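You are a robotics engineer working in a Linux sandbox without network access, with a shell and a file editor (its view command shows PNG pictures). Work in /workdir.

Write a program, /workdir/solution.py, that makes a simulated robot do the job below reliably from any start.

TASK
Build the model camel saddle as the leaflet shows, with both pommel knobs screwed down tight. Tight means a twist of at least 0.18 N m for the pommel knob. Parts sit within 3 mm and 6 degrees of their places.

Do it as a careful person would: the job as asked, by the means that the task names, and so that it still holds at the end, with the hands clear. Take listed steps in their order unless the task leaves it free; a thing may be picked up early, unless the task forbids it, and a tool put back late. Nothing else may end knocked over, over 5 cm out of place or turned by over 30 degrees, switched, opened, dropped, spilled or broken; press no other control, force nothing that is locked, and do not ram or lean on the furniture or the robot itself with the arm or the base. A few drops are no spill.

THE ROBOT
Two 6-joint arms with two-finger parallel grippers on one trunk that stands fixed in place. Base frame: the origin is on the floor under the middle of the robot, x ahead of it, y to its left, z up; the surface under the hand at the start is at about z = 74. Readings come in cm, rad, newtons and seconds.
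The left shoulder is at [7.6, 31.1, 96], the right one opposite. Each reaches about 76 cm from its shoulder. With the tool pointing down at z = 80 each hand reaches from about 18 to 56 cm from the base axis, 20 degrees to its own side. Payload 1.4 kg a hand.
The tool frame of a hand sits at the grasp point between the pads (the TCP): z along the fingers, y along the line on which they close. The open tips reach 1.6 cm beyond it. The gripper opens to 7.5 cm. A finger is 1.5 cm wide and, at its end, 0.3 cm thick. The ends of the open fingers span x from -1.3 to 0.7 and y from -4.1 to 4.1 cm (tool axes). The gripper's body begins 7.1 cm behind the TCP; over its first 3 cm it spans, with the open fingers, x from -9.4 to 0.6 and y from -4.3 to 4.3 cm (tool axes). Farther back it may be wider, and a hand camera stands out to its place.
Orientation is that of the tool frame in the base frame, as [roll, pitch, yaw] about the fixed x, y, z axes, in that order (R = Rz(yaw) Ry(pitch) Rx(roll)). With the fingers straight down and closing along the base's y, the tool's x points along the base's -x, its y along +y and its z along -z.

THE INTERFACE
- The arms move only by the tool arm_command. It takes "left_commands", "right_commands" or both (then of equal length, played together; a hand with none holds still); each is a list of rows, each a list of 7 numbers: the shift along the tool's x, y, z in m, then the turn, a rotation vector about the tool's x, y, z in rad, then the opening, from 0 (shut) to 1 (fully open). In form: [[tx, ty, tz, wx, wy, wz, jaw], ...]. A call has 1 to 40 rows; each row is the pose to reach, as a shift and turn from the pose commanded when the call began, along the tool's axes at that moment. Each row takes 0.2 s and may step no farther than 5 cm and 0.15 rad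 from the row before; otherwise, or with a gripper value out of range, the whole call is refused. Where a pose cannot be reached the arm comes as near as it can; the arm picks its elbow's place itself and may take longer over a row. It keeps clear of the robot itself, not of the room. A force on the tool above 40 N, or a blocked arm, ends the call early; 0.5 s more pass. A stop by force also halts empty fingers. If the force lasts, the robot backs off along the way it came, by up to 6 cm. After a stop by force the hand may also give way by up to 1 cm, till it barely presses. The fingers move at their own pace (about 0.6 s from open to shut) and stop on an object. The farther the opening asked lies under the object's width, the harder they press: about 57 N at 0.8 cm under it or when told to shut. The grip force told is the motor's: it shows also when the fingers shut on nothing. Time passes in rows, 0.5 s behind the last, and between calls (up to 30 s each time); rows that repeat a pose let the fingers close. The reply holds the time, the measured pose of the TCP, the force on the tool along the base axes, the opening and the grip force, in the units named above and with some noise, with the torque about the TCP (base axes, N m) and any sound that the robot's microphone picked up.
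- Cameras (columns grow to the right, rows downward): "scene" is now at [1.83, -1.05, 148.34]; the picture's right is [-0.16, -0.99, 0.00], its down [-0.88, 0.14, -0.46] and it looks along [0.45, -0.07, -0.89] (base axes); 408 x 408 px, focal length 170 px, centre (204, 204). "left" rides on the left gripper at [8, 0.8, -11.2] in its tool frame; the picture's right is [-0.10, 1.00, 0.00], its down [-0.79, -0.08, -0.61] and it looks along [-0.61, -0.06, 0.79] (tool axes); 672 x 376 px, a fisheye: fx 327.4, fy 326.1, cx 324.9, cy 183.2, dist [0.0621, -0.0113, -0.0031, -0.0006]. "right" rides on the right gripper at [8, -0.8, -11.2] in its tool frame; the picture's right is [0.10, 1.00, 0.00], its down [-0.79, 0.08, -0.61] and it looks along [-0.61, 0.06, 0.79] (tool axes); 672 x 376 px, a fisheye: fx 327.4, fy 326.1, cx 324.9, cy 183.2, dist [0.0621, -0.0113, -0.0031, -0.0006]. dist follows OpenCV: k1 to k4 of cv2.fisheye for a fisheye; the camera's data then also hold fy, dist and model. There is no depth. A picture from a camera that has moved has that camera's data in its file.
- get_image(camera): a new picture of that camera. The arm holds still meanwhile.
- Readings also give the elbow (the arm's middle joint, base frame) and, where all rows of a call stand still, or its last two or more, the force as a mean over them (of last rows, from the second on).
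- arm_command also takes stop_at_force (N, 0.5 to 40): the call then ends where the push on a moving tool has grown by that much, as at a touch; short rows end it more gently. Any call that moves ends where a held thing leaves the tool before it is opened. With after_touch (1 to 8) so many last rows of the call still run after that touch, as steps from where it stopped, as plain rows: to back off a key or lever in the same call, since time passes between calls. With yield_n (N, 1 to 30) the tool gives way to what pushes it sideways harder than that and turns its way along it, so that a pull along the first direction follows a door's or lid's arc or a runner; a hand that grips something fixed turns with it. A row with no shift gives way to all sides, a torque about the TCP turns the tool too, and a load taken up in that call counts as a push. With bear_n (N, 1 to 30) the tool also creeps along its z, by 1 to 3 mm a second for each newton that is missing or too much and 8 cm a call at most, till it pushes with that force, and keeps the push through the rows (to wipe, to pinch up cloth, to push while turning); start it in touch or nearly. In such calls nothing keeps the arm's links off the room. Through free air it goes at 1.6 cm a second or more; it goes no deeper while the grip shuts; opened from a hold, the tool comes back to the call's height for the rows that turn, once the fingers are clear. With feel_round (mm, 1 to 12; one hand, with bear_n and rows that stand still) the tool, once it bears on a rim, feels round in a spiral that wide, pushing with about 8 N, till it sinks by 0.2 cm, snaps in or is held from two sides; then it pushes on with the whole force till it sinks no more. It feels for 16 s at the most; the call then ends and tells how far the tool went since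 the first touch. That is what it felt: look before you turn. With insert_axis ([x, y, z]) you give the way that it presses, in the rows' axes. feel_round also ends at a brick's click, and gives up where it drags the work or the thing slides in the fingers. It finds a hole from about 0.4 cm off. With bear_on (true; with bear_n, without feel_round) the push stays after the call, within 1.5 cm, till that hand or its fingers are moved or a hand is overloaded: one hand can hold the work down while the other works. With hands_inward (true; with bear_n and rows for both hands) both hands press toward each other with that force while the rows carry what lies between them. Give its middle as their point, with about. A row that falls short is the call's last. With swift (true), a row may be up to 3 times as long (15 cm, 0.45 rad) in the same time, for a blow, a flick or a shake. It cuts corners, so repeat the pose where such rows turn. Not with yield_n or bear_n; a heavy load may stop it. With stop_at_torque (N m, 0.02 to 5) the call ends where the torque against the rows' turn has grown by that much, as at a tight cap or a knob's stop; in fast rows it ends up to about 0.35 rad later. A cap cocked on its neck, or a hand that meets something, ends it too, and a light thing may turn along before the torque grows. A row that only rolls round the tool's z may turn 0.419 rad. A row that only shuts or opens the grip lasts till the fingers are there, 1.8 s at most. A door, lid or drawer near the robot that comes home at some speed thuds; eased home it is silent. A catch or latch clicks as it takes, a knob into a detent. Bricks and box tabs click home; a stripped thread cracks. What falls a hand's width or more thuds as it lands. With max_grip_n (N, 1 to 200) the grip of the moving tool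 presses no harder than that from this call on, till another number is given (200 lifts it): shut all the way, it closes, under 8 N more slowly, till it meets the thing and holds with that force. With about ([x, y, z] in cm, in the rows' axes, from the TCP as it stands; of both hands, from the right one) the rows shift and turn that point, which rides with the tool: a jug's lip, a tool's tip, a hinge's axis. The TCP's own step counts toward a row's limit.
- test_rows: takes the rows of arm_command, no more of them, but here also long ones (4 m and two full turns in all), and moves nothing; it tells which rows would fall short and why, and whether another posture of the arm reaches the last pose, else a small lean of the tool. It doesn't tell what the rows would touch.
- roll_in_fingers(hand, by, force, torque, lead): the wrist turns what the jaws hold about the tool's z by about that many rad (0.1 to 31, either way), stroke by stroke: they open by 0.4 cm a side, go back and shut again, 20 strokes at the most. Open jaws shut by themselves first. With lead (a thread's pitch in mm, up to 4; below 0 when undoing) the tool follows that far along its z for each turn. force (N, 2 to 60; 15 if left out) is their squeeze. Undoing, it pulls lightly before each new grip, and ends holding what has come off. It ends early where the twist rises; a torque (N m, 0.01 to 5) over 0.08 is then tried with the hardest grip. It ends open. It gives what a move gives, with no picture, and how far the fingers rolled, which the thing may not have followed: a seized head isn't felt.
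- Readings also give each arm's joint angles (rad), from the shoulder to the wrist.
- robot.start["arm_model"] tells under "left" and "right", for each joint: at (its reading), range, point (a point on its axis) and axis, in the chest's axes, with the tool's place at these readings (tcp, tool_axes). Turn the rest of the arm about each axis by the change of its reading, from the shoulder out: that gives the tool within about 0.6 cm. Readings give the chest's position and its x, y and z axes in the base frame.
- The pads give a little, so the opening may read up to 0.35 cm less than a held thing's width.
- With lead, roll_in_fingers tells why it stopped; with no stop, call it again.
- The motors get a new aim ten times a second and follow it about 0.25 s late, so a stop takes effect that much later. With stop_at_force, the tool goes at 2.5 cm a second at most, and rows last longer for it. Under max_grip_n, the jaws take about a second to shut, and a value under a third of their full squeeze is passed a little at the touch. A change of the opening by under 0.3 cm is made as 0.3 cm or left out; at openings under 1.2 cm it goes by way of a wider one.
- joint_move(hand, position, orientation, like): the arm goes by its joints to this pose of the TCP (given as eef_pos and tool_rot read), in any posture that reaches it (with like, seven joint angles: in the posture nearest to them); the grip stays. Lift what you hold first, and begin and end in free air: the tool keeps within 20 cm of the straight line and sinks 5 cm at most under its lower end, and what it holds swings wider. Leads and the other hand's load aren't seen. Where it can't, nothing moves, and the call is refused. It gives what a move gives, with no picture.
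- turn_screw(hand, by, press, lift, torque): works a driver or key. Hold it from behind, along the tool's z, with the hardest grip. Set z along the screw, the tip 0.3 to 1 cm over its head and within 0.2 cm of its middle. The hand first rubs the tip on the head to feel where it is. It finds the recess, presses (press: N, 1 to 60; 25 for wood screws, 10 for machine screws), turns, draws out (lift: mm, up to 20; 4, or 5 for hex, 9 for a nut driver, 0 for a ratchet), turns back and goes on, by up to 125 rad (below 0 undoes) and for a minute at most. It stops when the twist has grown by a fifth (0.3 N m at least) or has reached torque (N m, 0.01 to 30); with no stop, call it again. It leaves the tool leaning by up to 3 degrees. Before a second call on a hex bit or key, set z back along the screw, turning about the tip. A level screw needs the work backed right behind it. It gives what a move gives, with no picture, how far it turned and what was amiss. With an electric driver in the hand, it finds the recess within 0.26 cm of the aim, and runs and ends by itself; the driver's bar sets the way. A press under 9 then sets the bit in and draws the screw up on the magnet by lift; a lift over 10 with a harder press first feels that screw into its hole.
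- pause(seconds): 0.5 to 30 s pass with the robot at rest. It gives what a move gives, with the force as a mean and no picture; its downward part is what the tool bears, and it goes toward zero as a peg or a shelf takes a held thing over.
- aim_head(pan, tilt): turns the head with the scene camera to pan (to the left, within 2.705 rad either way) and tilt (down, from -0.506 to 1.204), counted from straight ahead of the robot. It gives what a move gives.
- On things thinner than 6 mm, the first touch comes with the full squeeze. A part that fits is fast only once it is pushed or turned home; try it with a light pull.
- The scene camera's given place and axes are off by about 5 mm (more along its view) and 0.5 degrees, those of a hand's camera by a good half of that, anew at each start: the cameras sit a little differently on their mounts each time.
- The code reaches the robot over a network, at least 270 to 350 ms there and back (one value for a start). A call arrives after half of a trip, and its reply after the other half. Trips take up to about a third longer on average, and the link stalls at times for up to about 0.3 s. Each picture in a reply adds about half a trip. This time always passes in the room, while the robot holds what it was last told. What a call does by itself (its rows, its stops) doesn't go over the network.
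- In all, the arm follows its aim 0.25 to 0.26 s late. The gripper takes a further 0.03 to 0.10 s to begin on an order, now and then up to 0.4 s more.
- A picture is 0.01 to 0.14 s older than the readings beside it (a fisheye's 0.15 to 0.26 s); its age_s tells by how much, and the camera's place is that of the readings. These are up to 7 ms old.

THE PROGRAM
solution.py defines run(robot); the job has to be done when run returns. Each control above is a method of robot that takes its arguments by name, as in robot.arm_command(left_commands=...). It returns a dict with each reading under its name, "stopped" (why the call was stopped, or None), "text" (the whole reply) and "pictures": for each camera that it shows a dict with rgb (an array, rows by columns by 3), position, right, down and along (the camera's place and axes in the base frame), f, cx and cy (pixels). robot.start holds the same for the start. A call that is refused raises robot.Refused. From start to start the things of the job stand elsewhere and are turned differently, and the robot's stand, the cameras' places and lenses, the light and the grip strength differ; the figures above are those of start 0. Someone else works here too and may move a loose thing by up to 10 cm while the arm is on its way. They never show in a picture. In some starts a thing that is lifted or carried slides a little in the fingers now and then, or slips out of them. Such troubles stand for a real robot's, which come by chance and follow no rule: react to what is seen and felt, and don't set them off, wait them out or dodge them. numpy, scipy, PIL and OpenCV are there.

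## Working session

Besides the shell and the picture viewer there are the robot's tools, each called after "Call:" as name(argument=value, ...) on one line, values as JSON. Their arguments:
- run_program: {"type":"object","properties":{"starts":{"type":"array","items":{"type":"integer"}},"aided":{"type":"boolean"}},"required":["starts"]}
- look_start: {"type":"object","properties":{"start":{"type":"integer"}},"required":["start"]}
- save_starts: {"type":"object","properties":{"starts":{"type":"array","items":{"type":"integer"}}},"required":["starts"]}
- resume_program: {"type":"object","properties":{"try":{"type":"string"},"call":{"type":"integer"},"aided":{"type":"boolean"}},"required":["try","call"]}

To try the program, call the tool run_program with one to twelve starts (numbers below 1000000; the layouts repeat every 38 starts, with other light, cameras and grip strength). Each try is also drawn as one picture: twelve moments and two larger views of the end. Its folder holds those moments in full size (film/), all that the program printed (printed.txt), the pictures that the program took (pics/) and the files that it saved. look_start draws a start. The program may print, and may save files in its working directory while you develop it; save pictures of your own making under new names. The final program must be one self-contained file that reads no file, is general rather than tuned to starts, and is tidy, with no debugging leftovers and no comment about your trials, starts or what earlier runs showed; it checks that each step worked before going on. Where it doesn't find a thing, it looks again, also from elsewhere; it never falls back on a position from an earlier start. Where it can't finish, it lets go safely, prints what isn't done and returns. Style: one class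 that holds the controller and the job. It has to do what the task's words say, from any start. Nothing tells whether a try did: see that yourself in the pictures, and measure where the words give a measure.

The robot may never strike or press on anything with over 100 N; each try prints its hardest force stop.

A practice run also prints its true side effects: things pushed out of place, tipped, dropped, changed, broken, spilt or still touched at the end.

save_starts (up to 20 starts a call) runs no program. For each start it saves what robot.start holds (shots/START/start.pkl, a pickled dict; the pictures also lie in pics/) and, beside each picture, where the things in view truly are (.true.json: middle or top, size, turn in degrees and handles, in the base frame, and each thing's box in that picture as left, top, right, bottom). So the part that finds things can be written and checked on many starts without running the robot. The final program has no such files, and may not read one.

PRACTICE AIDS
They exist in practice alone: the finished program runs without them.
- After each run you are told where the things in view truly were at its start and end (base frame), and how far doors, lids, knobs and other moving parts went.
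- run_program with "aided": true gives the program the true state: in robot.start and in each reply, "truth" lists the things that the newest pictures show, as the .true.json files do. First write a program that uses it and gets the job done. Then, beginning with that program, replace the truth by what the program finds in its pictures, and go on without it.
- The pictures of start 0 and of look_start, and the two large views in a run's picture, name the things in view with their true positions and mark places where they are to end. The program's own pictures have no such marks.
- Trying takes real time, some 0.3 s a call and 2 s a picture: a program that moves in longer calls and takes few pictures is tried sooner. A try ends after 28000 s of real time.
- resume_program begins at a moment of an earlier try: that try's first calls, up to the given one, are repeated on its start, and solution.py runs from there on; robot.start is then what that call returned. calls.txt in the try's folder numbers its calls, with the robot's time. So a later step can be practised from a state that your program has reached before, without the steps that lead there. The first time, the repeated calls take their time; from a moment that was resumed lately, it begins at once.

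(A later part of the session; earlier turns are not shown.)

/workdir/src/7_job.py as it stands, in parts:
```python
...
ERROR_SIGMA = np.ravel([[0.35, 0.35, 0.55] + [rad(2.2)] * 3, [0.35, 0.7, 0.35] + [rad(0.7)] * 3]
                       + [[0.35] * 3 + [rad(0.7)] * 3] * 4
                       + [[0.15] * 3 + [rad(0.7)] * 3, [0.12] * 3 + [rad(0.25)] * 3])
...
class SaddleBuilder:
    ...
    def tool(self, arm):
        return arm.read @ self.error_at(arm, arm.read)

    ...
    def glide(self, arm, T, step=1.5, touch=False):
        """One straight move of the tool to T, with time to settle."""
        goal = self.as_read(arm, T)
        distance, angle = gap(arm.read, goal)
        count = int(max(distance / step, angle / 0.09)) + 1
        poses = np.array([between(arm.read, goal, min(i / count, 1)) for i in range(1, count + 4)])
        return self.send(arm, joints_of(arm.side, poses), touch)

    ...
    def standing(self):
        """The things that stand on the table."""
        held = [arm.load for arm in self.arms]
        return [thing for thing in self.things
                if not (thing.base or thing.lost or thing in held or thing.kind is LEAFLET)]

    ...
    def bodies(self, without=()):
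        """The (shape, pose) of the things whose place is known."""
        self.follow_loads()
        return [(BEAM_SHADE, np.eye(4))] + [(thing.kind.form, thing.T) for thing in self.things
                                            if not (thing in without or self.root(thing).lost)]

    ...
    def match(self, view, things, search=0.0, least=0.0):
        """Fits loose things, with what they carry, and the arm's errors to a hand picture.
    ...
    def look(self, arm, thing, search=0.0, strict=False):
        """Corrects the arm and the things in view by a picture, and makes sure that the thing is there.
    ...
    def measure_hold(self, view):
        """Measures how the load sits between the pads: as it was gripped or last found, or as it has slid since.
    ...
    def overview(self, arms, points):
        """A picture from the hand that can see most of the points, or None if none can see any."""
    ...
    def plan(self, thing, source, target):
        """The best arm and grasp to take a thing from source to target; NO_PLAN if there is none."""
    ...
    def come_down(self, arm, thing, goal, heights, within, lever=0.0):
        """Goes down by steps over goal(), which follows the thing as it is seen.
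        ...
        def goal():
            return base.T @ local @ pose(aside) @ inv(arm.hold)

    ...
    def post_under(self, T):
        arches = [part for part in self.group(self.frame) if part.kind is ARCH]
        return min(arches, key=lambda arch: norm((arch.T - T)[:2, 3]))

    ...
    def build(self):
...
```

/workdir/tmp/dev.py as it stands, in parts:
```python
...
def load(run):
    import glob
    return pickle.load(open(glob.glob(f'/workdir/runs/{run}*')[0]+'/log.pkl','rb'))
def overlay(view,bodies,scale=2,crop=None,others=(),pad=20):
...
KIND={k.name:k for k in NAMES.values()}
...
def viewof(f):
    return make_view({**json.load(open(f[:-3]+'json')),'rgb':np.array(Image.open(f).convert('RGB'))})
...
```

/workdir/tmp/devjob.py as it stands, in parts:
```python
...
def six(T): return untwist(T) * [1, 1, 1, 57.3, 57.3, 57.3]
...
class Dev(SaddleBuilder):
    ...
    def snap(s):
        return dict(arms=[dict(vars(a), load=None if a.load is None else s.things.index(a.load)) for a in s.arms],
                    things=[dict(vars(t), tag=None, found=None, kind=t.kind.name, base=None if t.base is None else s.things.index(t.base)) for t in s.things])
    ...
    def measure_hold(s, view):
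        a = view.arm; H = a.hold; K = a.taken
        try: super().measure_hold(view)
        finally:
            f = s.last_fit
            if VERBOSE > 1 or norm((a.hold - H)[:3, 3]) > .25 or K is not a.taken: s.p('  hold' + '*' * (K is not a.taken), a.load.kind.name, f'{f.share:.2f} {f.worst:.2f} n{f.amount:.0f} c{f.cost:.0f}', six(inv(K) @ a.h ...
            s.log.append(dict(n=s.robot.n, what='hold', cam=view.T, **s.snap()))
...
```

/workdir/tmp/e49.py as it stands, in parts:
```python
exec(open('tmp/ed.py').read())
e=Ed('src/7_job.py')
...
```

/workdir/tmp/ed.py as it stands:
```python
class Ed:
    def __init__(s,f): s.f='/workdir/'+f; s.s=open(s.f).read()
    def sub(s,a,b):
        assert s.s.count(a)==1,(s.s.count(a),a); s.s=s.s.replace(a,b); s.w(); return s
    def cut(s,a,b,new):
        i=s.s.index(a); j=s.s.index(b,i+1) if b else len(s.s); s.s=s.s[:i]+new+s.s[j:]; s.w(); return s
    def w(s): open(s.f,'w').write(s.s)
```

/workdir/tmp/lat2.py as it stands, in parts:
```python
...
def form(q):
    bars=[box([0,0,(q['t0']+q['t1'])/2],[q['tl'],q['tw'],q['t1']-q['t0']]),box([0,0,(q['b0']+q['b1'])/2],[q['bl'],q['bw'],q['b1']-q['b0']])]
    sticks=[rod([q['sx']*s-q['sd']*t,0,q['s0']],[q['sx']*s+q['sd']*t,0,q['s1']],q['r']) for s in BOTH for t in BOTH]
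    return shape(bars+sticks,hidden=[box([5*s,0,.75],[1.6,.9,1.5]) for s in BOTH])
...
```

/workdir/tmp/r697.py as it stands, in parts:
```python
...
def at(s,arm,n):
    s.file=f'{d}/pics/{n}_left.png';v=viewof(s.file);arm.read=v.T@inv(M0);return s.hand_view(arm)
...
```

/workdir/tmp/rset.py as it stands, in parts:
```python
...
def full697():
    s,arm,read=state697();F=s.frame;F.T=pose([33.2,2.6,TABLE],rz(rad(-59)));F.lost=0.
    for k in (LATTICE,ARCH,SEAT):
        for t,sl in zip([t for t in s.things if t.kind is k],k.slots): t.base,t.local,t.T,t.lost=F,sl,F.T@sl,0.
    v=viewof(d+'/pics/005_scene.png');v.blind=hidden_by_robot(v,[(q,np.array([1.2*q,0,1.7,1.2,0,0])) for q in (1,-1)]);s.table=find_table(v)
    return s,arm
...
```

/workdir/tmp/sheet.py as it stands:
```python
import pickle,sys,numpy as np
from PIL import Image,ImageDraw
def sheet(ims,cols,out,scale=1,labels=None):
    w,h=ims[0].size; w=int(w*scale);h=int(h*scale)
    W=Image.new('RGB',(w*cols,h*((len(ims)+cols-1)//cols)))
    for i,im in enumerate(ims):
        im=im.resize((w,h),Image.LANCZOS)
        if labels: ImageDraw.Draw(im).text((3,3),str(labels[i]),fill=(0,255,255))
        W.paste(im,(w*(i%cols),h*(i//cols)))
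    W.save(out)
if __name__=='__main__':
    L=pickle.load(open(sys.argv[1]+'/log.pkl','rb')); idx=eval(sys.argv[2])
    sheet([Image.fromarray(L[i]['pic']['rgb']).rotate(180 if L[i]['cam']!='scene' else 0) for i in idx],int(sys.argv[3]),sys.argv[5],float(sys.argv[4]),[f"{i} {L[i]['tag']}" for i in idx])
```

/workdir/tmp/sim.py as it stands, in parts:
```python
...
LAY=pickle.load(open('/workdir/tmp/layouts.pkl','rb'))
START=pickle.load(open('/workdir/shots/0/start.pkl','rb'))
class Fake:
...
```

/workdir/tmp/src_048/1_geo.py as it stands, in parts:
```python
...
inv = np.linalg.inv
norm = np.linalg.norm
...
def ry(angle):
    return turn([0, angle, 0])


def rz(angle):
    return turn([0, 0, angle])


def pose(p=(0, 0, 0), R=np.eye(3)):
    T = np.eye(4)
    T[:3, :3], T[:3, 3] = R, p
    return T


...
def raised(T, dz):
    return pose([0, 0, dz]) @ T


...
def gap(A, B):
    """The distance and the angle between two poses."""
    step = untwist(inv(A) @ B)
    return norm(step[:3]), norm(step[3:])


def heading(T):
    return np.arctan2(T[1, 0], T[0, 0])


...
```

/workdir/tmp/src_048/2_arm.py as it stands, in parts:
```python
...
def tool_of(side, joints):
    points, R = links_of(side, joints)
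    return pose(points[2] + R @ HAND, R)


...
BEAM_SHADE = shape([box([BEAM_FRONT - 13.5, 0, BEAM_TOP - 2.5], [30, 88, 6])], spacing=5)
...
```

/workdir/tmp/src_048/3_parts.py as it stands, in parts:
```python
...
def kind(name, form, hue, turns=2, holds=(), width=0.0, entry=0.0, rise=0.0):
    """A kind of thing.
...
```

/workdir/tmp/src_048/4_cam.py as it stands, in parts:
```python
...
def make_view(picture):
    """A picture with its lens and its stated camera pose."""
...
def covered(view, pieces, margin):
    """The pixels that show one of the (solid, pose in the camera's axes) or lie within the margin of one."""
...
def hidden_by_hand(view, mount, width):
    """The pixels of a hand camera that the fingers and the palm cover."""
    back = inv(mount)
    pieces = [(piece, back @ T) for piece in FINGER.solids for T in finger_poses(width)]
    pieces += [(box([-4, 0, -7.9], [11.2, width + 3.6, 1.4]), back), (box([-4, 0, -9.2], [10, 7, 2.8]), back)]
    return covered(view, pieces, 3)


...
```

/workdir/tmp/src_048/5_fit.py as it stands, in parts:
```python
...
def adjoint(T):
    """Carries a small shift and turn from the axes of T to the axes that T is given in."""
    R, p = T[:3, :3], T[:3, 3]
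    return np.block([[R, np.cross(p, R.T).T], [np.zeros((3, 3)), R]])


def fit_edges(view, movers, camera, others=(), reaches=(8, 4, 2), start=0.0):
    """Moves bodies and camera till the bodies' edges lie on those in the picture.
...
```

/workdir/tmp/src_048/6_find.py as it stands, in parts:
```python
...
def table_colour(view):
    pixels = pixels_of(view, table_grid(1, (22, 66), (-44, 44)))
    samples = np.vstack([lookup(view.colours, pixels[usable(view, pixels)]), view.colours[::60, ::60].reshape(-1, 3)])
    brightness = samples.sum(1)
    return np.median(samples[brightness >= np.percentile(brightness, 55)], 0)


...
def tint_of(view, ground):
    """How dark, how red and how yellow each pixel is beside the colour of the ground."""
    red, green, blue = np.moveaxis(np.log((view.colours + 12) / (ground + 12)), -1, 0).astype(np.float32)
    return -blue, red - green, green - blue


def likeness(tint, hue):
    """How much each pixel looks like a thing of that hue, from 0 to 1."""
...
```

```bash
cd /workdir && cat > tmp/rtest.py <<'EOF'
exec(open('tmp/dev.py').read())
O=pickle.load(open('tmp/rset.pkl','rb'));R=[]
for j,o in enumerate(O):
    pos=norm((o['hold']-o['gripped'])[:3,3])>.7
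    if j%2!=int(sys.argv[1]): continue
    k=KIND[o['kind']];v=viewof(o['file']);v.T=o['T'];v.blind=hidden_by_hand(v,o['mount'],o['width']);v.table=o['table'];tool=o['tool']
    others=[(BEAM_SHADE,np.eye(4))]+[(KIND[n].form,T) for n,T in o['others']]
    level=pose(R=ry(np.arctan2(tool[2,0],tool[2,2])))
    like=likeness(tint_of(v,table_colour(v)),k.hue)
    def fitted(hold,slide=.05,sink=.11,start=(0,)*6):
        span=adjoint(inv(hold)@level)*[slide,.04,-sink,.004,0,.006]
        f=fit_edges(v,[(k.form,tool@hold,span)],0*span,others,(5,3,2),np.array(start,float))
        m=covered(v,[(p,inv(v.T)@f.poses[0]) for p in k.form.solids],0)&~v.blind
        return [f.share+f.worst,f.cost/120,f.amount,like[m].mean() if m.any() else 0,f.state[0]*slide,f.state[2]*sink]
    st=fitted(o['gripped'])
    A=[fitted(o['gripped'],.25,.6,s) for s in product((0,-1.3,1.3),[0],(0,.8,1.7,2.7),[0],[0],[0])]
    B=[fitted(o['gripped'],.1,1.2,(0,0,z,0,0,0)) for z in np.arange(0,1.9,.25)]
    R.append(dict(tag=o['tag'],n=o['n'],kind=k.name,pos=pos,st=np.array(st),A=np.array(A),B=np.array(B),idx=o.get('idx')))
pickle.dump(R,open(f'tmp/rtest{sys.argv[1]}.pkl','wb'))
EOF
export OMP_NUM_THREADS=1 OPENBLAS_NUM_THREADS=1; time (python3 tmp/rtest.py 0 & python3 tmp/rtest.py 1; wait)
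cat > tmp/rtest2.py <<'EOF'
import pickle,numpy as np
np.set_printoptions(precision=2,suppress=True,linewidth=200)
R=sorted(sum((pickle.load(open(f'tmp/rtest{i}.pkl','rb')) for i in (0,1)),[]),key=lambda r:(r['tag'],r['n']))
best=lambda X,w=0:X[np.argmax(X[:,0]-X[:,1]+w*X[:,3])]
seen={}
for r in R:
    if r['pos']:
        seen[r['tag']]=seen.get(r['tag'],0)+1
        if seen[r['tag']]<5: print(r['tag'],r['n'],r['kind'][0],r['st'][:4],best(r['A']),best(r['B']))
for X in 'AB':
  for w in (0,1,2):
    g=lambda x:x[0]-x[1]+w*x[3]
    m=lambda r:g(best(r[X],w))-g(r['st'])-3/(r['st'][2]+1)
    neg=sorted([(round(float(m(r)),2),r['tag'],r['n'],r['kind'][0]) for r in R if not r['pos'] and abs(best(r[X],w)[5]-r['st'][5])>.5])[::-1][:4]
    print(X,w,'pos',np.sort([m(r) for r in R if r['pos']])[:12],'neg',neg)
EOF
python3 tmp/rtest2.py
```

```text
033_499 386 c [ 0.6   0.   13.92  0.51] [ 1.55  0.05 19.62  0.65 -0.27  1.17] [ 1.42  0.01 18.69  0.66 -0.02  1.48]
033_499 388 c [ 0.54  0.   13.93  0.48] [ 1.59  0.05 19.56  0.63 -0.22  1.26] [ 1.43  0.02 19.36  0.63 -0.06  1.47]
033_499 390 c [ 0.33  0.   13.92  0.49] [ 1.61  0.04 19.58  0.63 -0.22  1.23] [ 1.42  0.02 19.03  0.63 -0.06  1.46]
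033_499 392 c [ 0.75  0.   13.92  0.4 ] [ 1.48  0.04 19.52  0.53 -0.28  1.15] [ 1.33  0.01 18.72  0.54 -0.02  1.46]
036_535 289 c [ 0.06  0.   23.18  0.55] [ 1.56  0.05 31.49  0.78 -0.26  1.36] [ 1.45  0.03 31.96  0.79 -0.12  1.56]
036_535 292 c [ 0.16  0.   18.69  0.59] [ 1.35  0.05 20.92  0.77 -0.3   1.26] [ 1.38  0.02 21.6   0.78 -0.01  1.92]
036_535 294 c [ 0.17  0.   20.6   0.54] [ 1.48  0.05 21.9   0.7  -0.29  1.26] [ 1.35  0.02 21.78  0.72  0.    1.95]
036_535 296 c [ 0.37  0.   20.4   0.52] [ 1.37  0.05 21.08  0.66 -0.24  1.29] [ 1.25  0.02 21.17  0.66 -0.01  1.94]
036_557 758 c [ 0.42  0.   30.01  0.39] [ 1.65  0.07 44.04  0.76 -0.1   1.74] [ 1.62  0.02 43.76  0.76 -0.05  1.77]
036_557 761 c [ 0.36  0.   19.61  0.4 ] [ 1.66  0.07 30.38  0.54 -0.18  1.72] [ 1.65  0.02 30.63  0.54 -0.07  1.8 ]
036_557 763 c [ 0.45  0.   20.36  0.42] [ 1.53  0.07 30.86  0.58 -0.22  1.67] [ 1.55  0.02 30.48  0.59 -0.07  1.77]
036_557 765 c [ 0.39  0.   20.09  0.41] [ 1.63  0.07 29.2   0.58 -0.22  1.67] [ 1.55  0.02 29.81  0.58 -0.07  1.77]
036_561 274 c [ 0.16  0.   22.61  0.53] [ 1.51  0.07 31.27  0.73 -0.04  1.72] [ 1.51  0.02 31.13  0.73 -0.01  1.77]
036_561 277 c [ 0.54  0.   13.56  0.6 ] [ 1.08  0.05 19.19  0.76 -0.36  1.09] [ 1.2   0.03 19.42  0.8   0.    1.91]
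036_561 279 c [ 0.46  0.   13.65  0.58] [ 1.17  0.01 13.7   0.53  0.19 -0.16] [ 1.4   0.03 18.64  0.8  -0.02  1.86]
036_561 281 c [ 0.44  0.   13.66  0.53] [ 1.41  0.07 18.97  0.73 -0.15  1.59] [ 1.38  0.02 18.39  0.74 -0.04  1.78]
039_626 439 c [ 1.19  0.02 22.    0.26] [ 1.6   0.02 22.    0.25  0.15  0.79] [ 1.62  0.03 23.    0.25  0.15  0.88]
048_685 703 k [ 0.08  0.   29.21  0.5 ] [ 1.34  0.07 34.38  0.63 -0.01  1.78] [ 1.31  0.02 33.52  0.63  0.01  1.82]
048_685 706 k [ 0.18  0.   19.34  0.43] [ 1.3   0.06 22.32  0.6  -0.08  1.64] [ 1.37  0.02 22.32  0.6  -0.02  1.75]
048_685 708 k [ 0.3   0.   20.14  0.44] [ 1.22  0.07 22.65  0.59 -0.09  1.67] [ 1.22  0.02 23.24  0.59 -0.03  1.76]
048_685 710 k [ 0.3   0.   19.75  0.44] [ 1.13  0.07 23.65  0.6  -0.09  1.67] [ 1.15  0.02 23.64  0.6  -0.03  1.78]
049_697 338 c [ 0.85  0.   14.85  0.5 ] [ 1.63  0.07 21.55  0.7  -0.3   1.53] [ 1.51  0.03 21.11  0.71 -0.08  1.85]
A 0 pos [0.1  0.26 0.29 0.39 0.39 0.4  0.46 0.49 0.49 0.5  0.5  0.52] neg [(0.36, '048_691', 362, 'c'), (0.26, '038_509', 337, 'c'), (0.12, '033_509', 354, 'c'), (0.04, '033_501', 328, 'c')]
A 1 pos [0.21 0.25 0.43 0.46 0.49 0.5  0.58 0.61 0.62 0.65 0.68 0.69] neg [(0.36, '048_691', 362, 'c'), (0.29, '038_509', 337, 'c'), (0.14, '033_509', 354, 'c'), (0.04, '033_501', 328, 'c')]
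A 2 pos [0.24 0.31 0.46 0.59 0.6  0.63 0.69 0.73 0.75 0.76 0.77 0.83] neg [(0.36, '048_691', 362, 'c'), (0.32, '038_509', 337, 'c'), (0.17, '033_509', 354, 'c'), (0.04, '033_522', 321, 'c')]
B 0 pos [0.19 0.28 0.28 0.37 0.43 0.44 0.44 0.45 0.45 0.49 0.49 0.52] neg [(0.24, '048_691', 362, 'c'), (0.08, '048_692', 352, 'c'), (0.04, '036_568', 538, 'k'), (-0.01, '048_692', 348, 'c')]
B 1 pos [0.23 0.27 0.39 0.5  0.54 0.54 0.58 0.6  0.61 0.63 0.64 0.66] neg [(0.25, '048_691', 362, 'c'), (0.11, '048_692', 352, 'c'), (0.01, '048_692', 348, 'c'), (-0.0, '048_692', 350, 'c')]
B 2 pos [0.26 0.27 0.51 0.64 0.64 0.64 0.71 0.71 0.72 0.72 0.72 0.73] neg [(0.27, '048_691', 362, 'c'), (0.14, '048_692', 352, 'c'), (0.04, '048_692', 348, 'c'), (0.03, '048_692', 350, 'c')]
real	2m23.288s
user	4m34.121s
sys	0m1.752s
```

```bash
cd /workdir && cat > tmp/r2.py <<'EOF'
import sys; a0=sys.argv; sys.argv=['x']
exec(open('tmp/rset.py').read())
s,arm=full697();ims=[]
for n in (336,338,340,342,344):
    v=at(s,arm,n)
    if n>336: s.match(v,s.standing(),6);s.match(v,s.standing(),2)
    s.measure_hold(v);f=s.last_fit
    post=s.post_under(s.tool(arm));T=s.tool(arm)
    print(n,'tool-post',rz(-heading(T))@(T[:3,3]-post.T[:3,3]-[0,0,12.5]),'read',arm.read[:3,3],f'{f.share:.2f} {f.worst:.2f} {f.amount:.0f} {f.cost:.0f}',six(inv(arm.gripped)@arm.hold),arm.grade)
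    ims.append(overlay(v,s.bodies()[1:],3,(500,600)))
sheet(ims[1:4],3,'tmp/raw.png')
EOF
python3 tmp/r2.py; sed -n '300,312p' runs/049_start697/calls.txt;  python3 - <<'EOF'
import glob
F=sorted(int(f.split('/')[-1].split('_')[0]) for f in glob.glob('/workdir/runs/049_start697/pics/*.png') if '/000' not in f)
C=[l.split() for l in open('/workdir/runs/049_start697/calls.txt')]
G=[c for c in C if c[-1]=='get_image']
print(len(F),len(G),[(f,g[0],g[1]) for f,g in zip(F,G) if 330<f<352])
EOF
```

```text
336 tool-post [-11.9  -17.82  -7.81] read [41.3  27.46 79.59] 0.91 0.88 26 0 [-0.   -0.    0.04 -0.    0.   -0.  ] 1.7921062844322282
338 tool-post [ 2.96 -0.1  13.85] read [ 28.05  13.73 101.33] 0.83 0.80 22 8 [-0.3   0.01 -1.52  0.01  0.   -0.  ] 1.5613914473003223
340 tool-post [1.42 0.18 7.42] read [28.87 11.64 95.33] 0.43 0.38 21 1 [-0.27 -0.01 -1.45 -0.03  0.    0.01] 0.7993362154036048
342 tool-post [1.51 0.25 6.01] read [28.9  11.29 93.94] 0.62 0.48 15 1 [ 0.04 -0.    0.07 -0.   -0.   -0.  ] 1.0890513072593588
344 tool-post [1.52 0.26 6.01] read [28.93 11.31 93.88] 0.62 0.51 15 1 [ 0.05 -0.    0.06  0.    0.   -0.  ] 1.126819734976129
300 574.6 s arm_command
301 575.0 s get_image
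302 577.5 s arm_command
303 577.8 s get_image
304 580.4 s arm_command
305 580.7 s get_image
306 583.4 s arm_command
307 583.7 s get_image
308 586.8 s arm_command
309 587.2 s get_image
310 590.1 s arm_command
311 590.5 s get_image
312 593.5 s arm_command
191 191 [(331, '290', '556.0'), (333, '292', '558.5'), (336, '295', '563.3'), (338, '297', '568.8'), (340, '299', '571.7'), (342, '301', '575.0'), (344, '303', '577.8'), (347, '305', '580.7'), (349, '307', '583.7'), (351, '309', '587.2')]
```

View /workdir/tmp/raw.png

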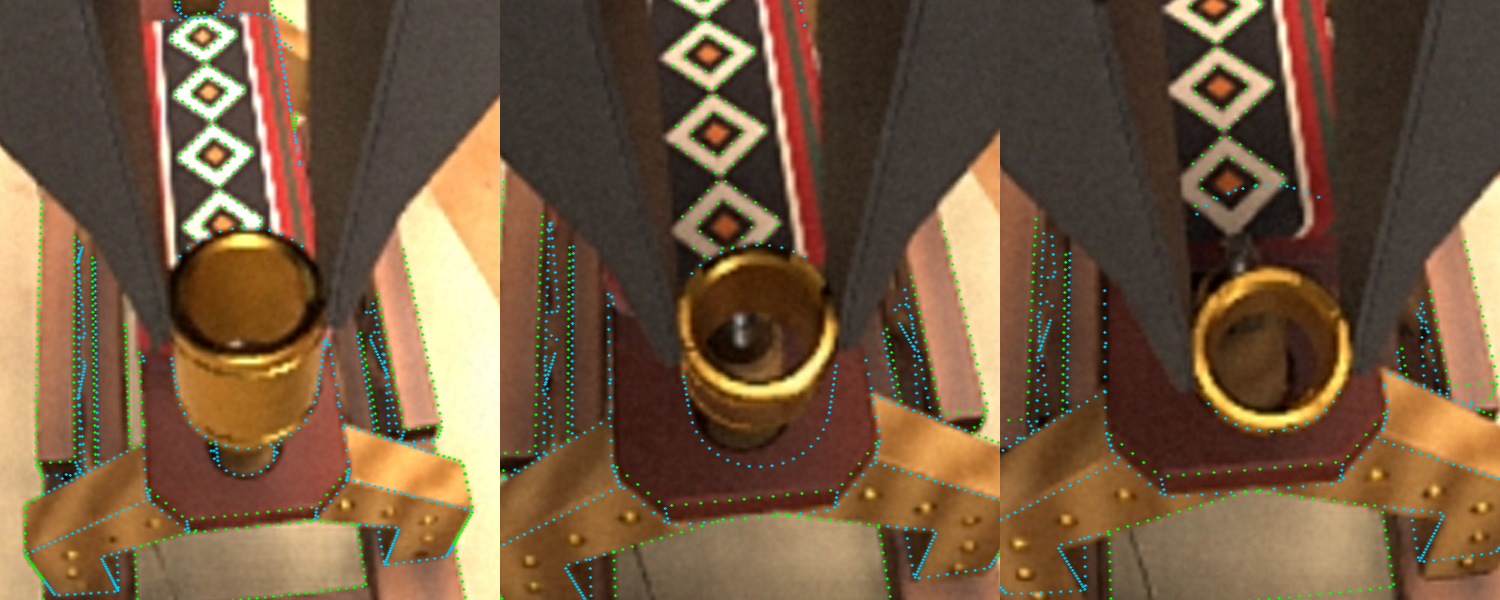

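```bash
cd /workdir && cat > tmp/r3.py <<'EOF'
import sys; a0=sys.argv; sys.argv=['x']
exec(open('tmp/rset.py').read())
ims=[]
for n in (338,340,342,344,347,349,351,353,361,363,367,369,371,373):
    s,arm=full697();arm.hold=arm.gripped@pose([0,0,-1.9])
    v=at(s,arm,n);s.frame.doubt=.01
    for i in range(3):
        s.match(v,[s.frame],6 if not i else 2);s.frame.doubt=.01;arm.spread=np.diag(ERROR_SIGMA**2)
    post=s.post_under(s.tool(arm));T=s.tool(arm);R=rz(-heading(T))
    print(n,'tool-post',R@(T[:3,3]-post.T[:3,3]-[0,0,12.5]),'read',R@(arm.read[:3,3]-post.T[:3,3]-[0,0,12.5]),six(inv(arm.read)@T),f'{s.frame.found.share:.2f} {s.frame.found.worst:.2f}')
    ims.append(overlay(v,s.bodies()[1:],1.1))
sheet(ims[:4],2,'tmp/raw.png')
EOF
python3 tmp/r3.py
```

```text
338 tool-post [ 2.98 -0.09 13.84] read [ 3.38 -1.33 13.93] [-0.49 -1.21  0.05  0.58 -2.52 -3.58] 0.77 0.73
340 tool-post [1.45 0.19 7.4 ] read [ 1.27 -0.95  7.93] [ 0.08 -1.15  0.52  0.69 -3.68 -3.55] 0.68 0.67
342 tool-post [2.23 0.24 6.  ] read [ 0.88 -0.82  6.54] [ 1.23 -1.13  0.66  0.86 -7.2  -3.32] 0.58 0.54
344 tool-post [2.32 0.23 5.98] read [ 0.86 -0.84  6.48] [ 1.34 -1.16  0.62  0.84 -7.37 -3.38] 0.57 0.54
347 tool-post [2.48 0.26 5.79] read [ 1.06 -0.85  6.33] [ 1.31 -1.2   0.63  0.62 -7.39 -3.27] 0.58 0.53
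349 tool-post [2.92 0.2  4.91] read [ 1.47 -0.84  5.49] [ 1.31 -1.12  0.72  0.71 -7.71 -3.36] 0.56 0.53
351 tool-post [2.89 0.19 4.72] read [ 1.49 -0.82  5.34] [ 1.26 -1.09  0.75  0.68 -7.52 -3.38] 0.55 0.52
353 tool-post [2.92 0.17 4.75] read [ 1.47 -0.81  5.36] [ 1.32 -1.07  0.75  0.74 -7.62 -3.32] 0.56 0.53
361 tool-post [2.88 0.31 4.85] read [ 1.2  -0.72  5.38] [ 1.57 -1.12  0.68  0.54 -7.7  -3.25] 0.58 0.54
363 tool-post [ 1.36 -0.76  4.58] read [ 1.36 -0.76  4.58] [ 0. -0.  0.  0.  0. -0.] 0.46 0.38
367 tool-post [2.16 0.46 7.11] read [ 0.97 -0.66  7.61] [ 1.09 -1.19  0.57  0.44 -6.36 -3.07] 0.55 0.51
369 tool-post [ 2.17  0.37 13.61] read [ 2.36 -0.88 13.74] [-0.26 -1.23  0.11  0.82 -2.56 -3.22] 0.69 0.66
371 tool-post [ 0.26 -0.15  7.35] read [ 0.22 -1.2   7.56] [-0.04 -1.05  0.19  0.93 -2.62 -3.44] 0.74 0.71
373 tool-post [ 0.   -0.06  6.76] read [-0.02 -1.11  6.94] [-0.05 -1.05  0.16  1.   -2.56 -3.51] 0.73 0.69
```

View /workdir/tmp/raw.png

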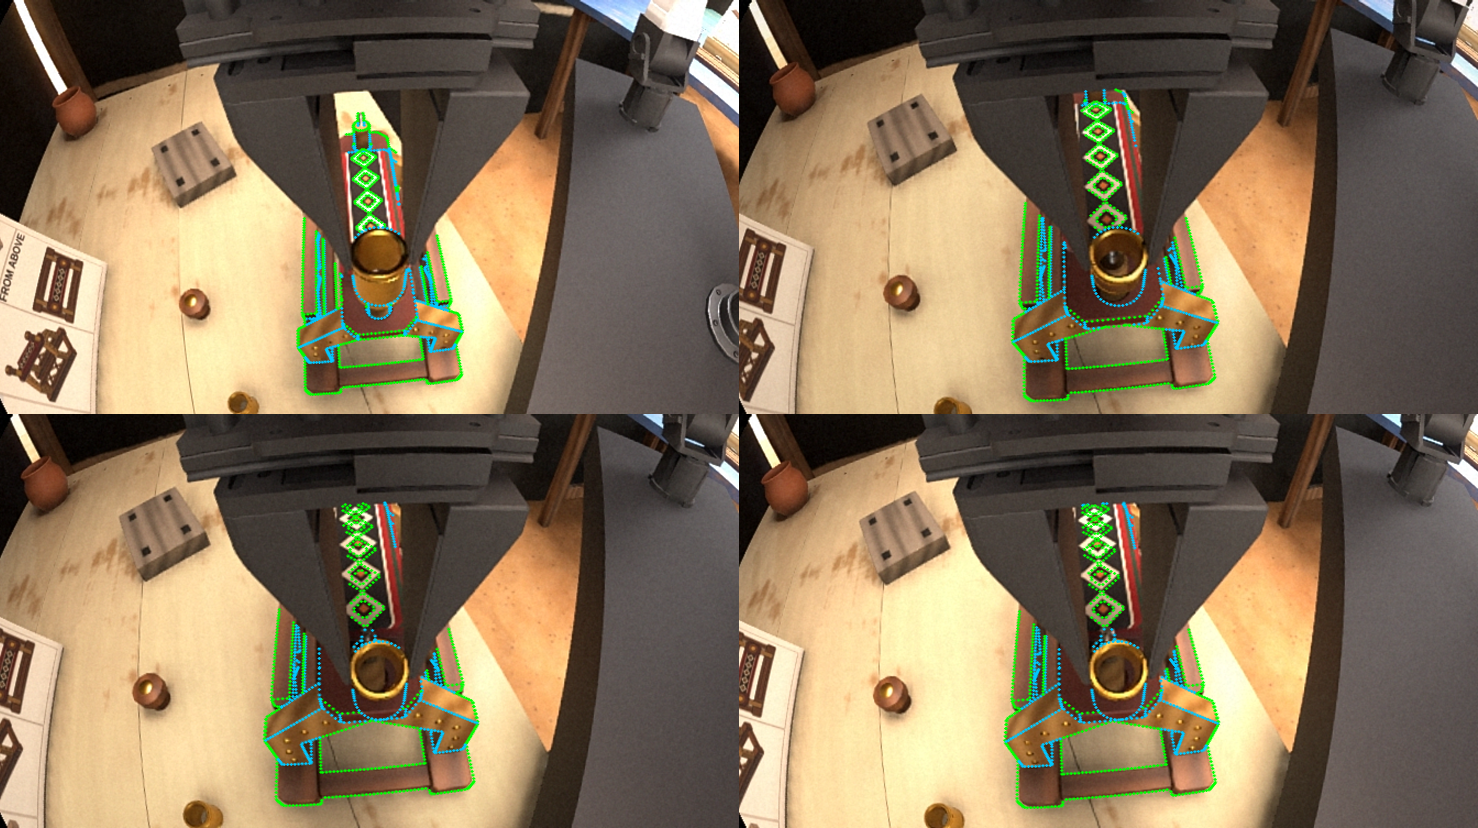

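```bash
cd /workdir && cat > tmp/rerun.py <<'EOF'
# replays an unaided try from its pictures: python3 tmp/rerun.py 049_start697 FROM TO [src]
import sys,glob
exec(open('tmp/dev.py').read())
D='runs/'+sys.argv[1];FROM,TO=int(sys.argv[2]),int(sys.argv[3])
FILES=sorted((int(f.split('/')[-1].split('_')[0]),f) for f in glob.glob(D+'/pics/*.png'))
def pic(f): return {**json.load(open(f[:-3]+'json')),'rgb':np.array(Image.open(f).convert('RGB'))}
START=pickle.load(open('/workdir/shots/0/start.pkl','rb'))
class Fake:
    class Refused(Exception): pass
    start=START
    def pause(s,**k): return None
    def aim_head(s,**k): return None
class Stop(BaseException): pass
class Re(SaddleBuilder):
    queue=[x for x in FILES if x[0]];n=0;depth=0
    def p(s,*a):
        if s.n>=FROM: print(f'[{s.n}]',*a)
    def note(s,r): return super().note(r) if r else r
    def send(s,arm,path,touch=False,**o): arm.read=arm.aim=tool_of(arm.side,path[-1])
    def set_jaw(s,arm,width,squeeze=0): arm.jaw=float(np.clip(width/7.5,0,1));arm.width=min(width,7.49)
    def shut_on(s,arm,t,lean=0): arm.jaw=0;arm.width=t.kind.width
    def picture(s,c):
        s.n,s.file=s.queue.pop(0)
        if s.n>TO: raise Stop
        assert c in s.file,(c,s.file)
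        v=make_view(pic(s.file))
        if c!='scene':
            a=s.arms[c=='right'];r=v.T@inv(s.M[c]);g=gap(r,a.read)
            if g[0]>1.2: print(f'[{s.n}] off',r[:3,3]-a.read[:3,3],round(g[1],2))
            a.read=r
        if s.n==FROM: pickle.dump(dict(Dev.snap(s),file=s.file,cam=c,table=s.table),open('tmp/rerun.pkl','wb'))
        return v
    def match(s,view,things,*a):
        top=not s.depth;s.depth+=1;C=view.T;T0=[t.T for t in things]
        try: super().match(view,things,*a)
        finally: s.depth-=1
        if top: s.p('  match',view.arm.name[0],'cam',six(inv(C)@view.T).round(1),' '.join(f"{t.kind.name.replace(' ','')[-7:]}{'' if t.seen else '!!'}:{t.found.share:.2f}/{t.found.worst:.2f}n{t.found.amount:.0f}d{norm((t.T-T)[:3,3]):.1f}" for t,T in zip(things,T0) if t.seen is not None))
    def measure_hold(s,view):
        a=view.arm;K=a.taken;super().measure_hold(view);f=s.last_fit
        s.p('  hold'+'*'*(K is not a.taken),a.load.kind.name,f'{f.share:.2f} {f.worst:.2f} n{f.amount:.0f} c{f.cost:.0f}',six(inv(a.gripped)@a.hold))
    def pick(s,plan,**k):
        print(f'[{s.n}] PICK',plan.arm.name,plan.thing.kind.name,plan.thing.T[:2,3]);super().pick(plan,**k)
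s=Re(Fake());s.M={a.name:a.mount for a in s.arms}
try: s.build()
except Stop: pass
EOF
OMP_NUM_THREADS=1 timeout 550 python3 tmp/rerun.py 049_start697 316 351 2>&1 | tail -70
```

```text
[10] off [-3.92 -3.41 -0.13] 0.22
[16] off [16.44  6.21 -0.02] 0.72
[25] off [ 3.44 -9.77 -0.09] 0.24
Traceback (most recent call last):
  File "/workdir/tmp/rerun.py", line 44, in <module>
    try: s.build()
         ~~~~~~~^^
  File "/workdir/src/7_job.py", line 1258, in build
    self.attempt(self.work)
    ~~~~~~~~~~~~^^^^^^^^^^^
  File "/workdir/src/7_job.py", line 1242, in attempt
    action(*arguments)
    ~~~~~~^^^^^^^^^^^^
  File "/workdir/src/7_job.py", line 1200, in work
    return self.survey()
           ~~~~~~~~~~~^^
  File "/workdir/src/7_job.py", line 505, in survey
    for view in self.views():
                ~~~~~~~~~~^^
  File "/workdir/src/7_job.py", line 486, in views
    view = self.overview([arm for arm in self.arms if not arm.load], unseen)
  File "/workdir/src/7_job.py", line 433, in overview
    view = self.hand_view(arm)
  File "/workdir/src/7_job.py", line 231, in hand_view
    view = self.picture(arm.name)
  File "/workdir/tmp/rerun.py", line 25, in picture
    assert c in s.file,(c,s.file)
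           ^^^^^^^^^^^
AssertionError: ('left', 'runs/049_start697/pics/035_right.png')
```

```bash
cd /workdir && python3 - <<'EOF'
exec(open('tmp/ed.py').read())
Ed('tmp/rerun.py').sub("    def pick(s,plan,**k):","    def overview(s,arms,points): return super().overview([a for a in s.arms if a.name in s.queue[0][1]],points)\n    def pick(s,plan,**k):").sub("class Fake:","START['pictures'].update({c:pic(D+f'/pics/000_{c}.png') for c in ('left','right','scene')})\nclass Fake:")
EOF
OMP_NUM_THREADS=1 timeout 550 python3 tmp/rerun.py 049_start697 316 351 2>&1 | tail -70
```

```text
[10] off [ 1.9  41.88  0.81] 0.96
trouble: the fingers are not seen well
[12] off [11.71 40.4   0.84] 0.96
trouble: the fingers are not seen well
[16] off [29.85 37.57 -4.36] 0.76
trouble: the fingers are not seen well
Traceback (most recent call last):
  File "/workdir/tmp/rerun.py", line 46, in <module>
    try: s.build()
         ~~~~~~~^^
  File "/workdir/src/7_job.py", line 1258, in build
    self.attempt(self.work)
    ~~~~~~~~~~~~^^^^^^^^^^^
  File "/workdir/src/7_job.py", line 1242, in attempt
    action(*arguments)
    ~~~~~~^^^^^^^^^^^^
  File "/workdir/src/7_job.py", line 1200, in work
    return self.survey()
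           ~~~~~~~~~~~^^
  File "/workdir/src/7_job.py", line 505, in survey
    for view in self.views():
                ~~~~~~~~~~^^
  File "/workdir/src/7_job.py", line 481, in views
    self.calibrate(arm)
    ~~~~~~~~~~~~~~^^^^^
  File "/workdir/src/7_job.py", line 450, in calibrate
    view = self.picture(arm.name)
  File "/workdir/tmp/rerun.py", line 26, in picture
    assert c in s.file,(c,s.file)
           ^^^^^^^^^^^
AssertionError: ('left', 'runs/049_start697/pics/025_right.png')
```

Call:
save_starts(starts=[697])

```text
shots/697: start.pkl, pics/000_scene.true.json, pics/000_right.true.json, pics/000_left.true.json
```

```bash
cd /workdir && python3 - <<'EOF'
exec(open('tmp/ed.py').read())
Ed('tmp/rerun.py').cut("START=pickle","class Fake:","START=pickle.load(open(f\"/workdir/shots/{D.split('start')[1]}/start.pkl\",'rb'))\n")
EOF
OMP_NUM_THREADS=1 timeout 550 python3 tmp/rerun.py 049_start697 316 351 2>&1 | tail -70
```

```text
[49] PICK left frame [37.01 -0.4 ]
[85] PICK left side lattice [70.58 -0.46]
[134] PICK left side lattice [68.11 -5.77]
[178] PICK left arch [34.48 33.32]
[199] off [0.16 0.2  3.1 ] 0.0
[201] off [ -0.51 -16.44   9.44] 0.3
[203] off [ -4.86 -22.6    3.74] 0.3
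[205] off [ -4.79 -22.55   3.2 ] 0.29
[208] off [ -4.8  -22.44   2.56] 0.29
[210] off [ 0.04  0.1  -3.73] 0.01
[212] off [  5.23 -13.63  -8.18] 2.85
[214] off [  4.5  -10.7   -4.06] 2.86
[216] off [  4.62 -10.85  -3.44] 2.86
[218] off [  4.58 -10.82  -2.86] 2.86
[220] off [  4.54 -10.78  -4.23] 2.86
[223] off [  4.52 -10.8   -3.92] 2.86
[226] off [  4.36 -10.61   0.37] 2.87
[229] off [ 2.19 18.04  5.18] 2.57
[231] off [ 4.61 15.68 -0.97] 2.56
[233] off [ 4.44 15.69 -1.7 ] 2.56
[236] off [ 4.48 15.66 -2.9 ] 2.56
[238] off [ 4.51 15.69 -3.75] 2.57
[240] off [ 4.59 15.79 -2.63] 2.57
[243] off [ 4.45 15.79  1.21] 2.57
[246] off [  7.25 -39.56   4.64] 0.3
[246] PICK left arch [30.04 37.66]
[249] off [ 10.95 -43.96  -3.67] 0.29
[251] off [  8.53 -42.     1.76] 0.3
[253] off [  8.67 -42.24   2.31] 0.3
[255] off [  8.72 -42.27   3.13] 0.3
[257] off [  8.68 -42.25   3.69] 0.3
[259] off [  8.72 -42.28   3.92] 0.3
[261] off [  8.7  -42.22   2.27] 0.3
[263] off [  8.72 -42.18   2.18] 0.3
[267] off [  8.87 -42.37   6.54] 0.31
Traceback (most recent call last):
  File "/workdir/tmp/rerun.py", line 45, in <module>
    try: s.build()
         ~~~~~~~^^
  File "/workdir/src/7_job.py", line 1258, in build
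    self.attempt(self.work)
    ~~~~~~~~~~~~^^^^^^^^^^^
  File "/workdir/src/7_job.py", line 1242, in attempt
    action(*arguments)
    ~~~~~~^^^^^^^^^^^^
  File "/workdir/src/7_job.py", line 1221, in work
    return self.fetch(self.next_step())
           ~~~~~~~~~~^^^^^^^^^^^^^^^^^^
  File "/workdir/src/7_job.py", line 1187, in fetch
    return self.pick(way.plan, slot=way.slot)
           ~~~~~~~~~^^^^^^^^^^^^^^^^^^^^^^^^^
  File "/workdir/tmp/rerun.py", line 43, in pick
    print(f'[{s.n}] PICK',plan.arm.name,plan.thing.kind.name,plan.thing.T[:2,3]);super().pick(plan,**k)
                                                                                 ~~~~~~~~~~~~^^^^^^^^^^
  File "/workdir/src/7_job.py", line 723, in pick
    self.reach_round(arm, thing, plan.take)
    ~~~~~~~~~~~~~~~~^^^^^^^^^^^^^^^^^^^^^^^
  File "/workdir/src/7_job.py", line 705, in reach_round
    if not self.come_down(arm, thing, lambda: thing.T @ take, (PICK_RISE - 0.7, 1.2, 0.4, 0), 0.15):
           ~~~~~~~~~~~~~~^^^^^^^^^^^^^^^^^^^^^^^^^^^^^^^^^^^^^^^^^^^^^^^^^^^^^^^^^^^^^^^^^^^^^^^^^^
  File "/workdir/src/7_job.py", line 691, in come_down
    view = self.look(arm, thing)
  File "/workdir/src/7_job.py", line 310, in look
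    view = self.hand_view(arm)
  File "/workdir/src/7_job.py", line 231, in hand_view
    view = self.picture(arm.name)
  File "/workdir/tmp/rerun.py", line 25, in picture
    assert c in s.file,(c,s.file)
           ^^^^^^^^^^^
AssertionError: ('left', 'runs/049_start697/pics/273_right.png')
```

```bash
cd /workdir && python3 - <<'EOF'
exec(open('tmp/ed.py').read())
Ed('tmp/rerun.py').sub("    def pick(s,plan,**k):",'''    def come_down(s,arm,thing,goal,heights,within,lever=0.):
        for i,height in enumerate([*heights,*[heights[-1]]*6]):
            s.glide(arm,raised(goal(),height),.5);view=s.look(arm,thing)
            if arm.load and i<len(heights): s.measure_hold(view)
            r=make_view(pic(s.queue[0][1])).T@inv(s.M[arm.name])
            if i+1>=len(heights) and not -.6<(r-arm.read)[2,3]<.8: break
        return True
    def pick(s,plan,**k):''')
EOF
OMP_NUM_THREADS=1 timeout 550 python3 tmp/rerun.py 049_start697 338 351 2>&1 | tail -40
```

```text
[35] off [ 4.09 -2.1  -0.12] 0.26
[42] off [ 4.63 -2.85  0.21] 0.08
[49] off [ 1.58 -0.31  0.12] 0.21
[49] PICK left frame [37.01 -0.4 ]
[85] PICK left side lattice [70.58 -0.46]
[106] off [-0.41  0.2  -4.08] 0.02
[108] off [ 24.74 -10.42  -5.01] 0.61
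[111] off [30.82 -6.77 -0.11] 0.61
[114] off [5.83 3.84 1.78] 0.05
[134] PICK left side lattice [68.08 -5.77]
[178] PICK left arch [34.48 33.32]
[226] PICK left arch [29.99 37.71]
[267] PICK right seat [ 60.61 -14.15]
[315] PICK left collar [41.81 27.56]
[338]   match l cam [-0.1  0.1 -0.1  0.1  0.1  0.2] frame:0.74/0.71n530d0.3 icerack:0.71/0.47n74d0.1 knob:0.92/0.89n25d0.2 collar:0.95/0.93n13d0.1
[338]   hold collar 0.63 0.55 n15 c1 [ 0.03 -0.01  0.05 -0.01 -0.   -0.  ]
[340]   match l cam [ 0.1 -0.6  0.2 -0.5  0.   0.1] frame:0.59/0.55n567d0.1 icerack:0.72/0.55n80d0.0 knob:0.92/0.90n30d0.1 collar:0.90/0.87n11d0.1
[340]   hold* collar 0.73 0.69 n15 c1 [ 0.08 -0.03  0.15 -0.02  0.   -0.  ]
[342]   match l cam [ 0.   0.1 -0.1  0.2 -0.1 -0.1] frame:0.49/0.40n536d0.1 icerack:0.73/0.56n82d0.1 knob:0.93/0.91n31d0.0 collar:0.93/0.90n16d0.0
[342]   hold* collar 0.62 0.59 n15 c1 [ 0.04 -0.02  0.03 -0.01  0.    0.  ]
[344]   match l cam [-0.   0.1 -0.   0.1 -0.   0. ] frame:0.48/0.40n544d0.0 icerack:0.73/0.56n81d0.0 knob:0.94/0.93n31d0.0 collar:0.91/0.86n15d0.0
[344]   hold collar 0.64 0.59 n15 c0 [ 0.03 -0.   -0.01 -0.   -0.   -0.  ]
[347] off [-0.7   0.81  0.77] 0.04
[347]   match l cam [ 0.   0.   0.   0.  -0.   0.1] frame!!:0.47/0.38n543d0.0 icerack:0.74/0.56n81d0.0 knob:0.93/0.91n31d0.0 collar:0.90/0.84n15d0.0
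[347]   match l cam [-0. -0.  0.  0.  0. -0.] frame!!:0.57/0.46n509d0.0
[347]   hold collar 0.73 0.70 n15 c0 [ 0.03 -0.    0.05 -0.01  0.   -0.  ]
[349] off [-0.89  1.11  0.36] 0.06
[349]   match l cam [ 0.   0.  -0.   0.1  0.1 -0. ] frame!!:0.46/0.39n495d0.0 icerack:0.75/0.57n81d0.0 knob:0.94/0.92n31d0.0 collar:0.91/0.89n26d0.0
[349]   match l cam [ 0.  0. -0.  0. -0.  0.] frame!!:0.53/0.43n451d0.0
[349]   hold collar 0.69 0.63 n15 c0 [ 0.02 -0.01 -0.01 -0.    0.    0.  ]
[351] off [-0.88  1.13  0.15] 0.07
[351]   match l cam [ 0.   0.  -0.   0.1  0.   0. ] frame!!:0.45/0.38n492d0.0 icerack:0.75/0.58n82d0.0 knob:0.93/0.92n31d0.0 collar:0.89/0.86n27d0.0
[351]   match l cam [ 0.  0.  0.  0. -0.  0.] frame!!:0.55/0.44n440d0.0
```

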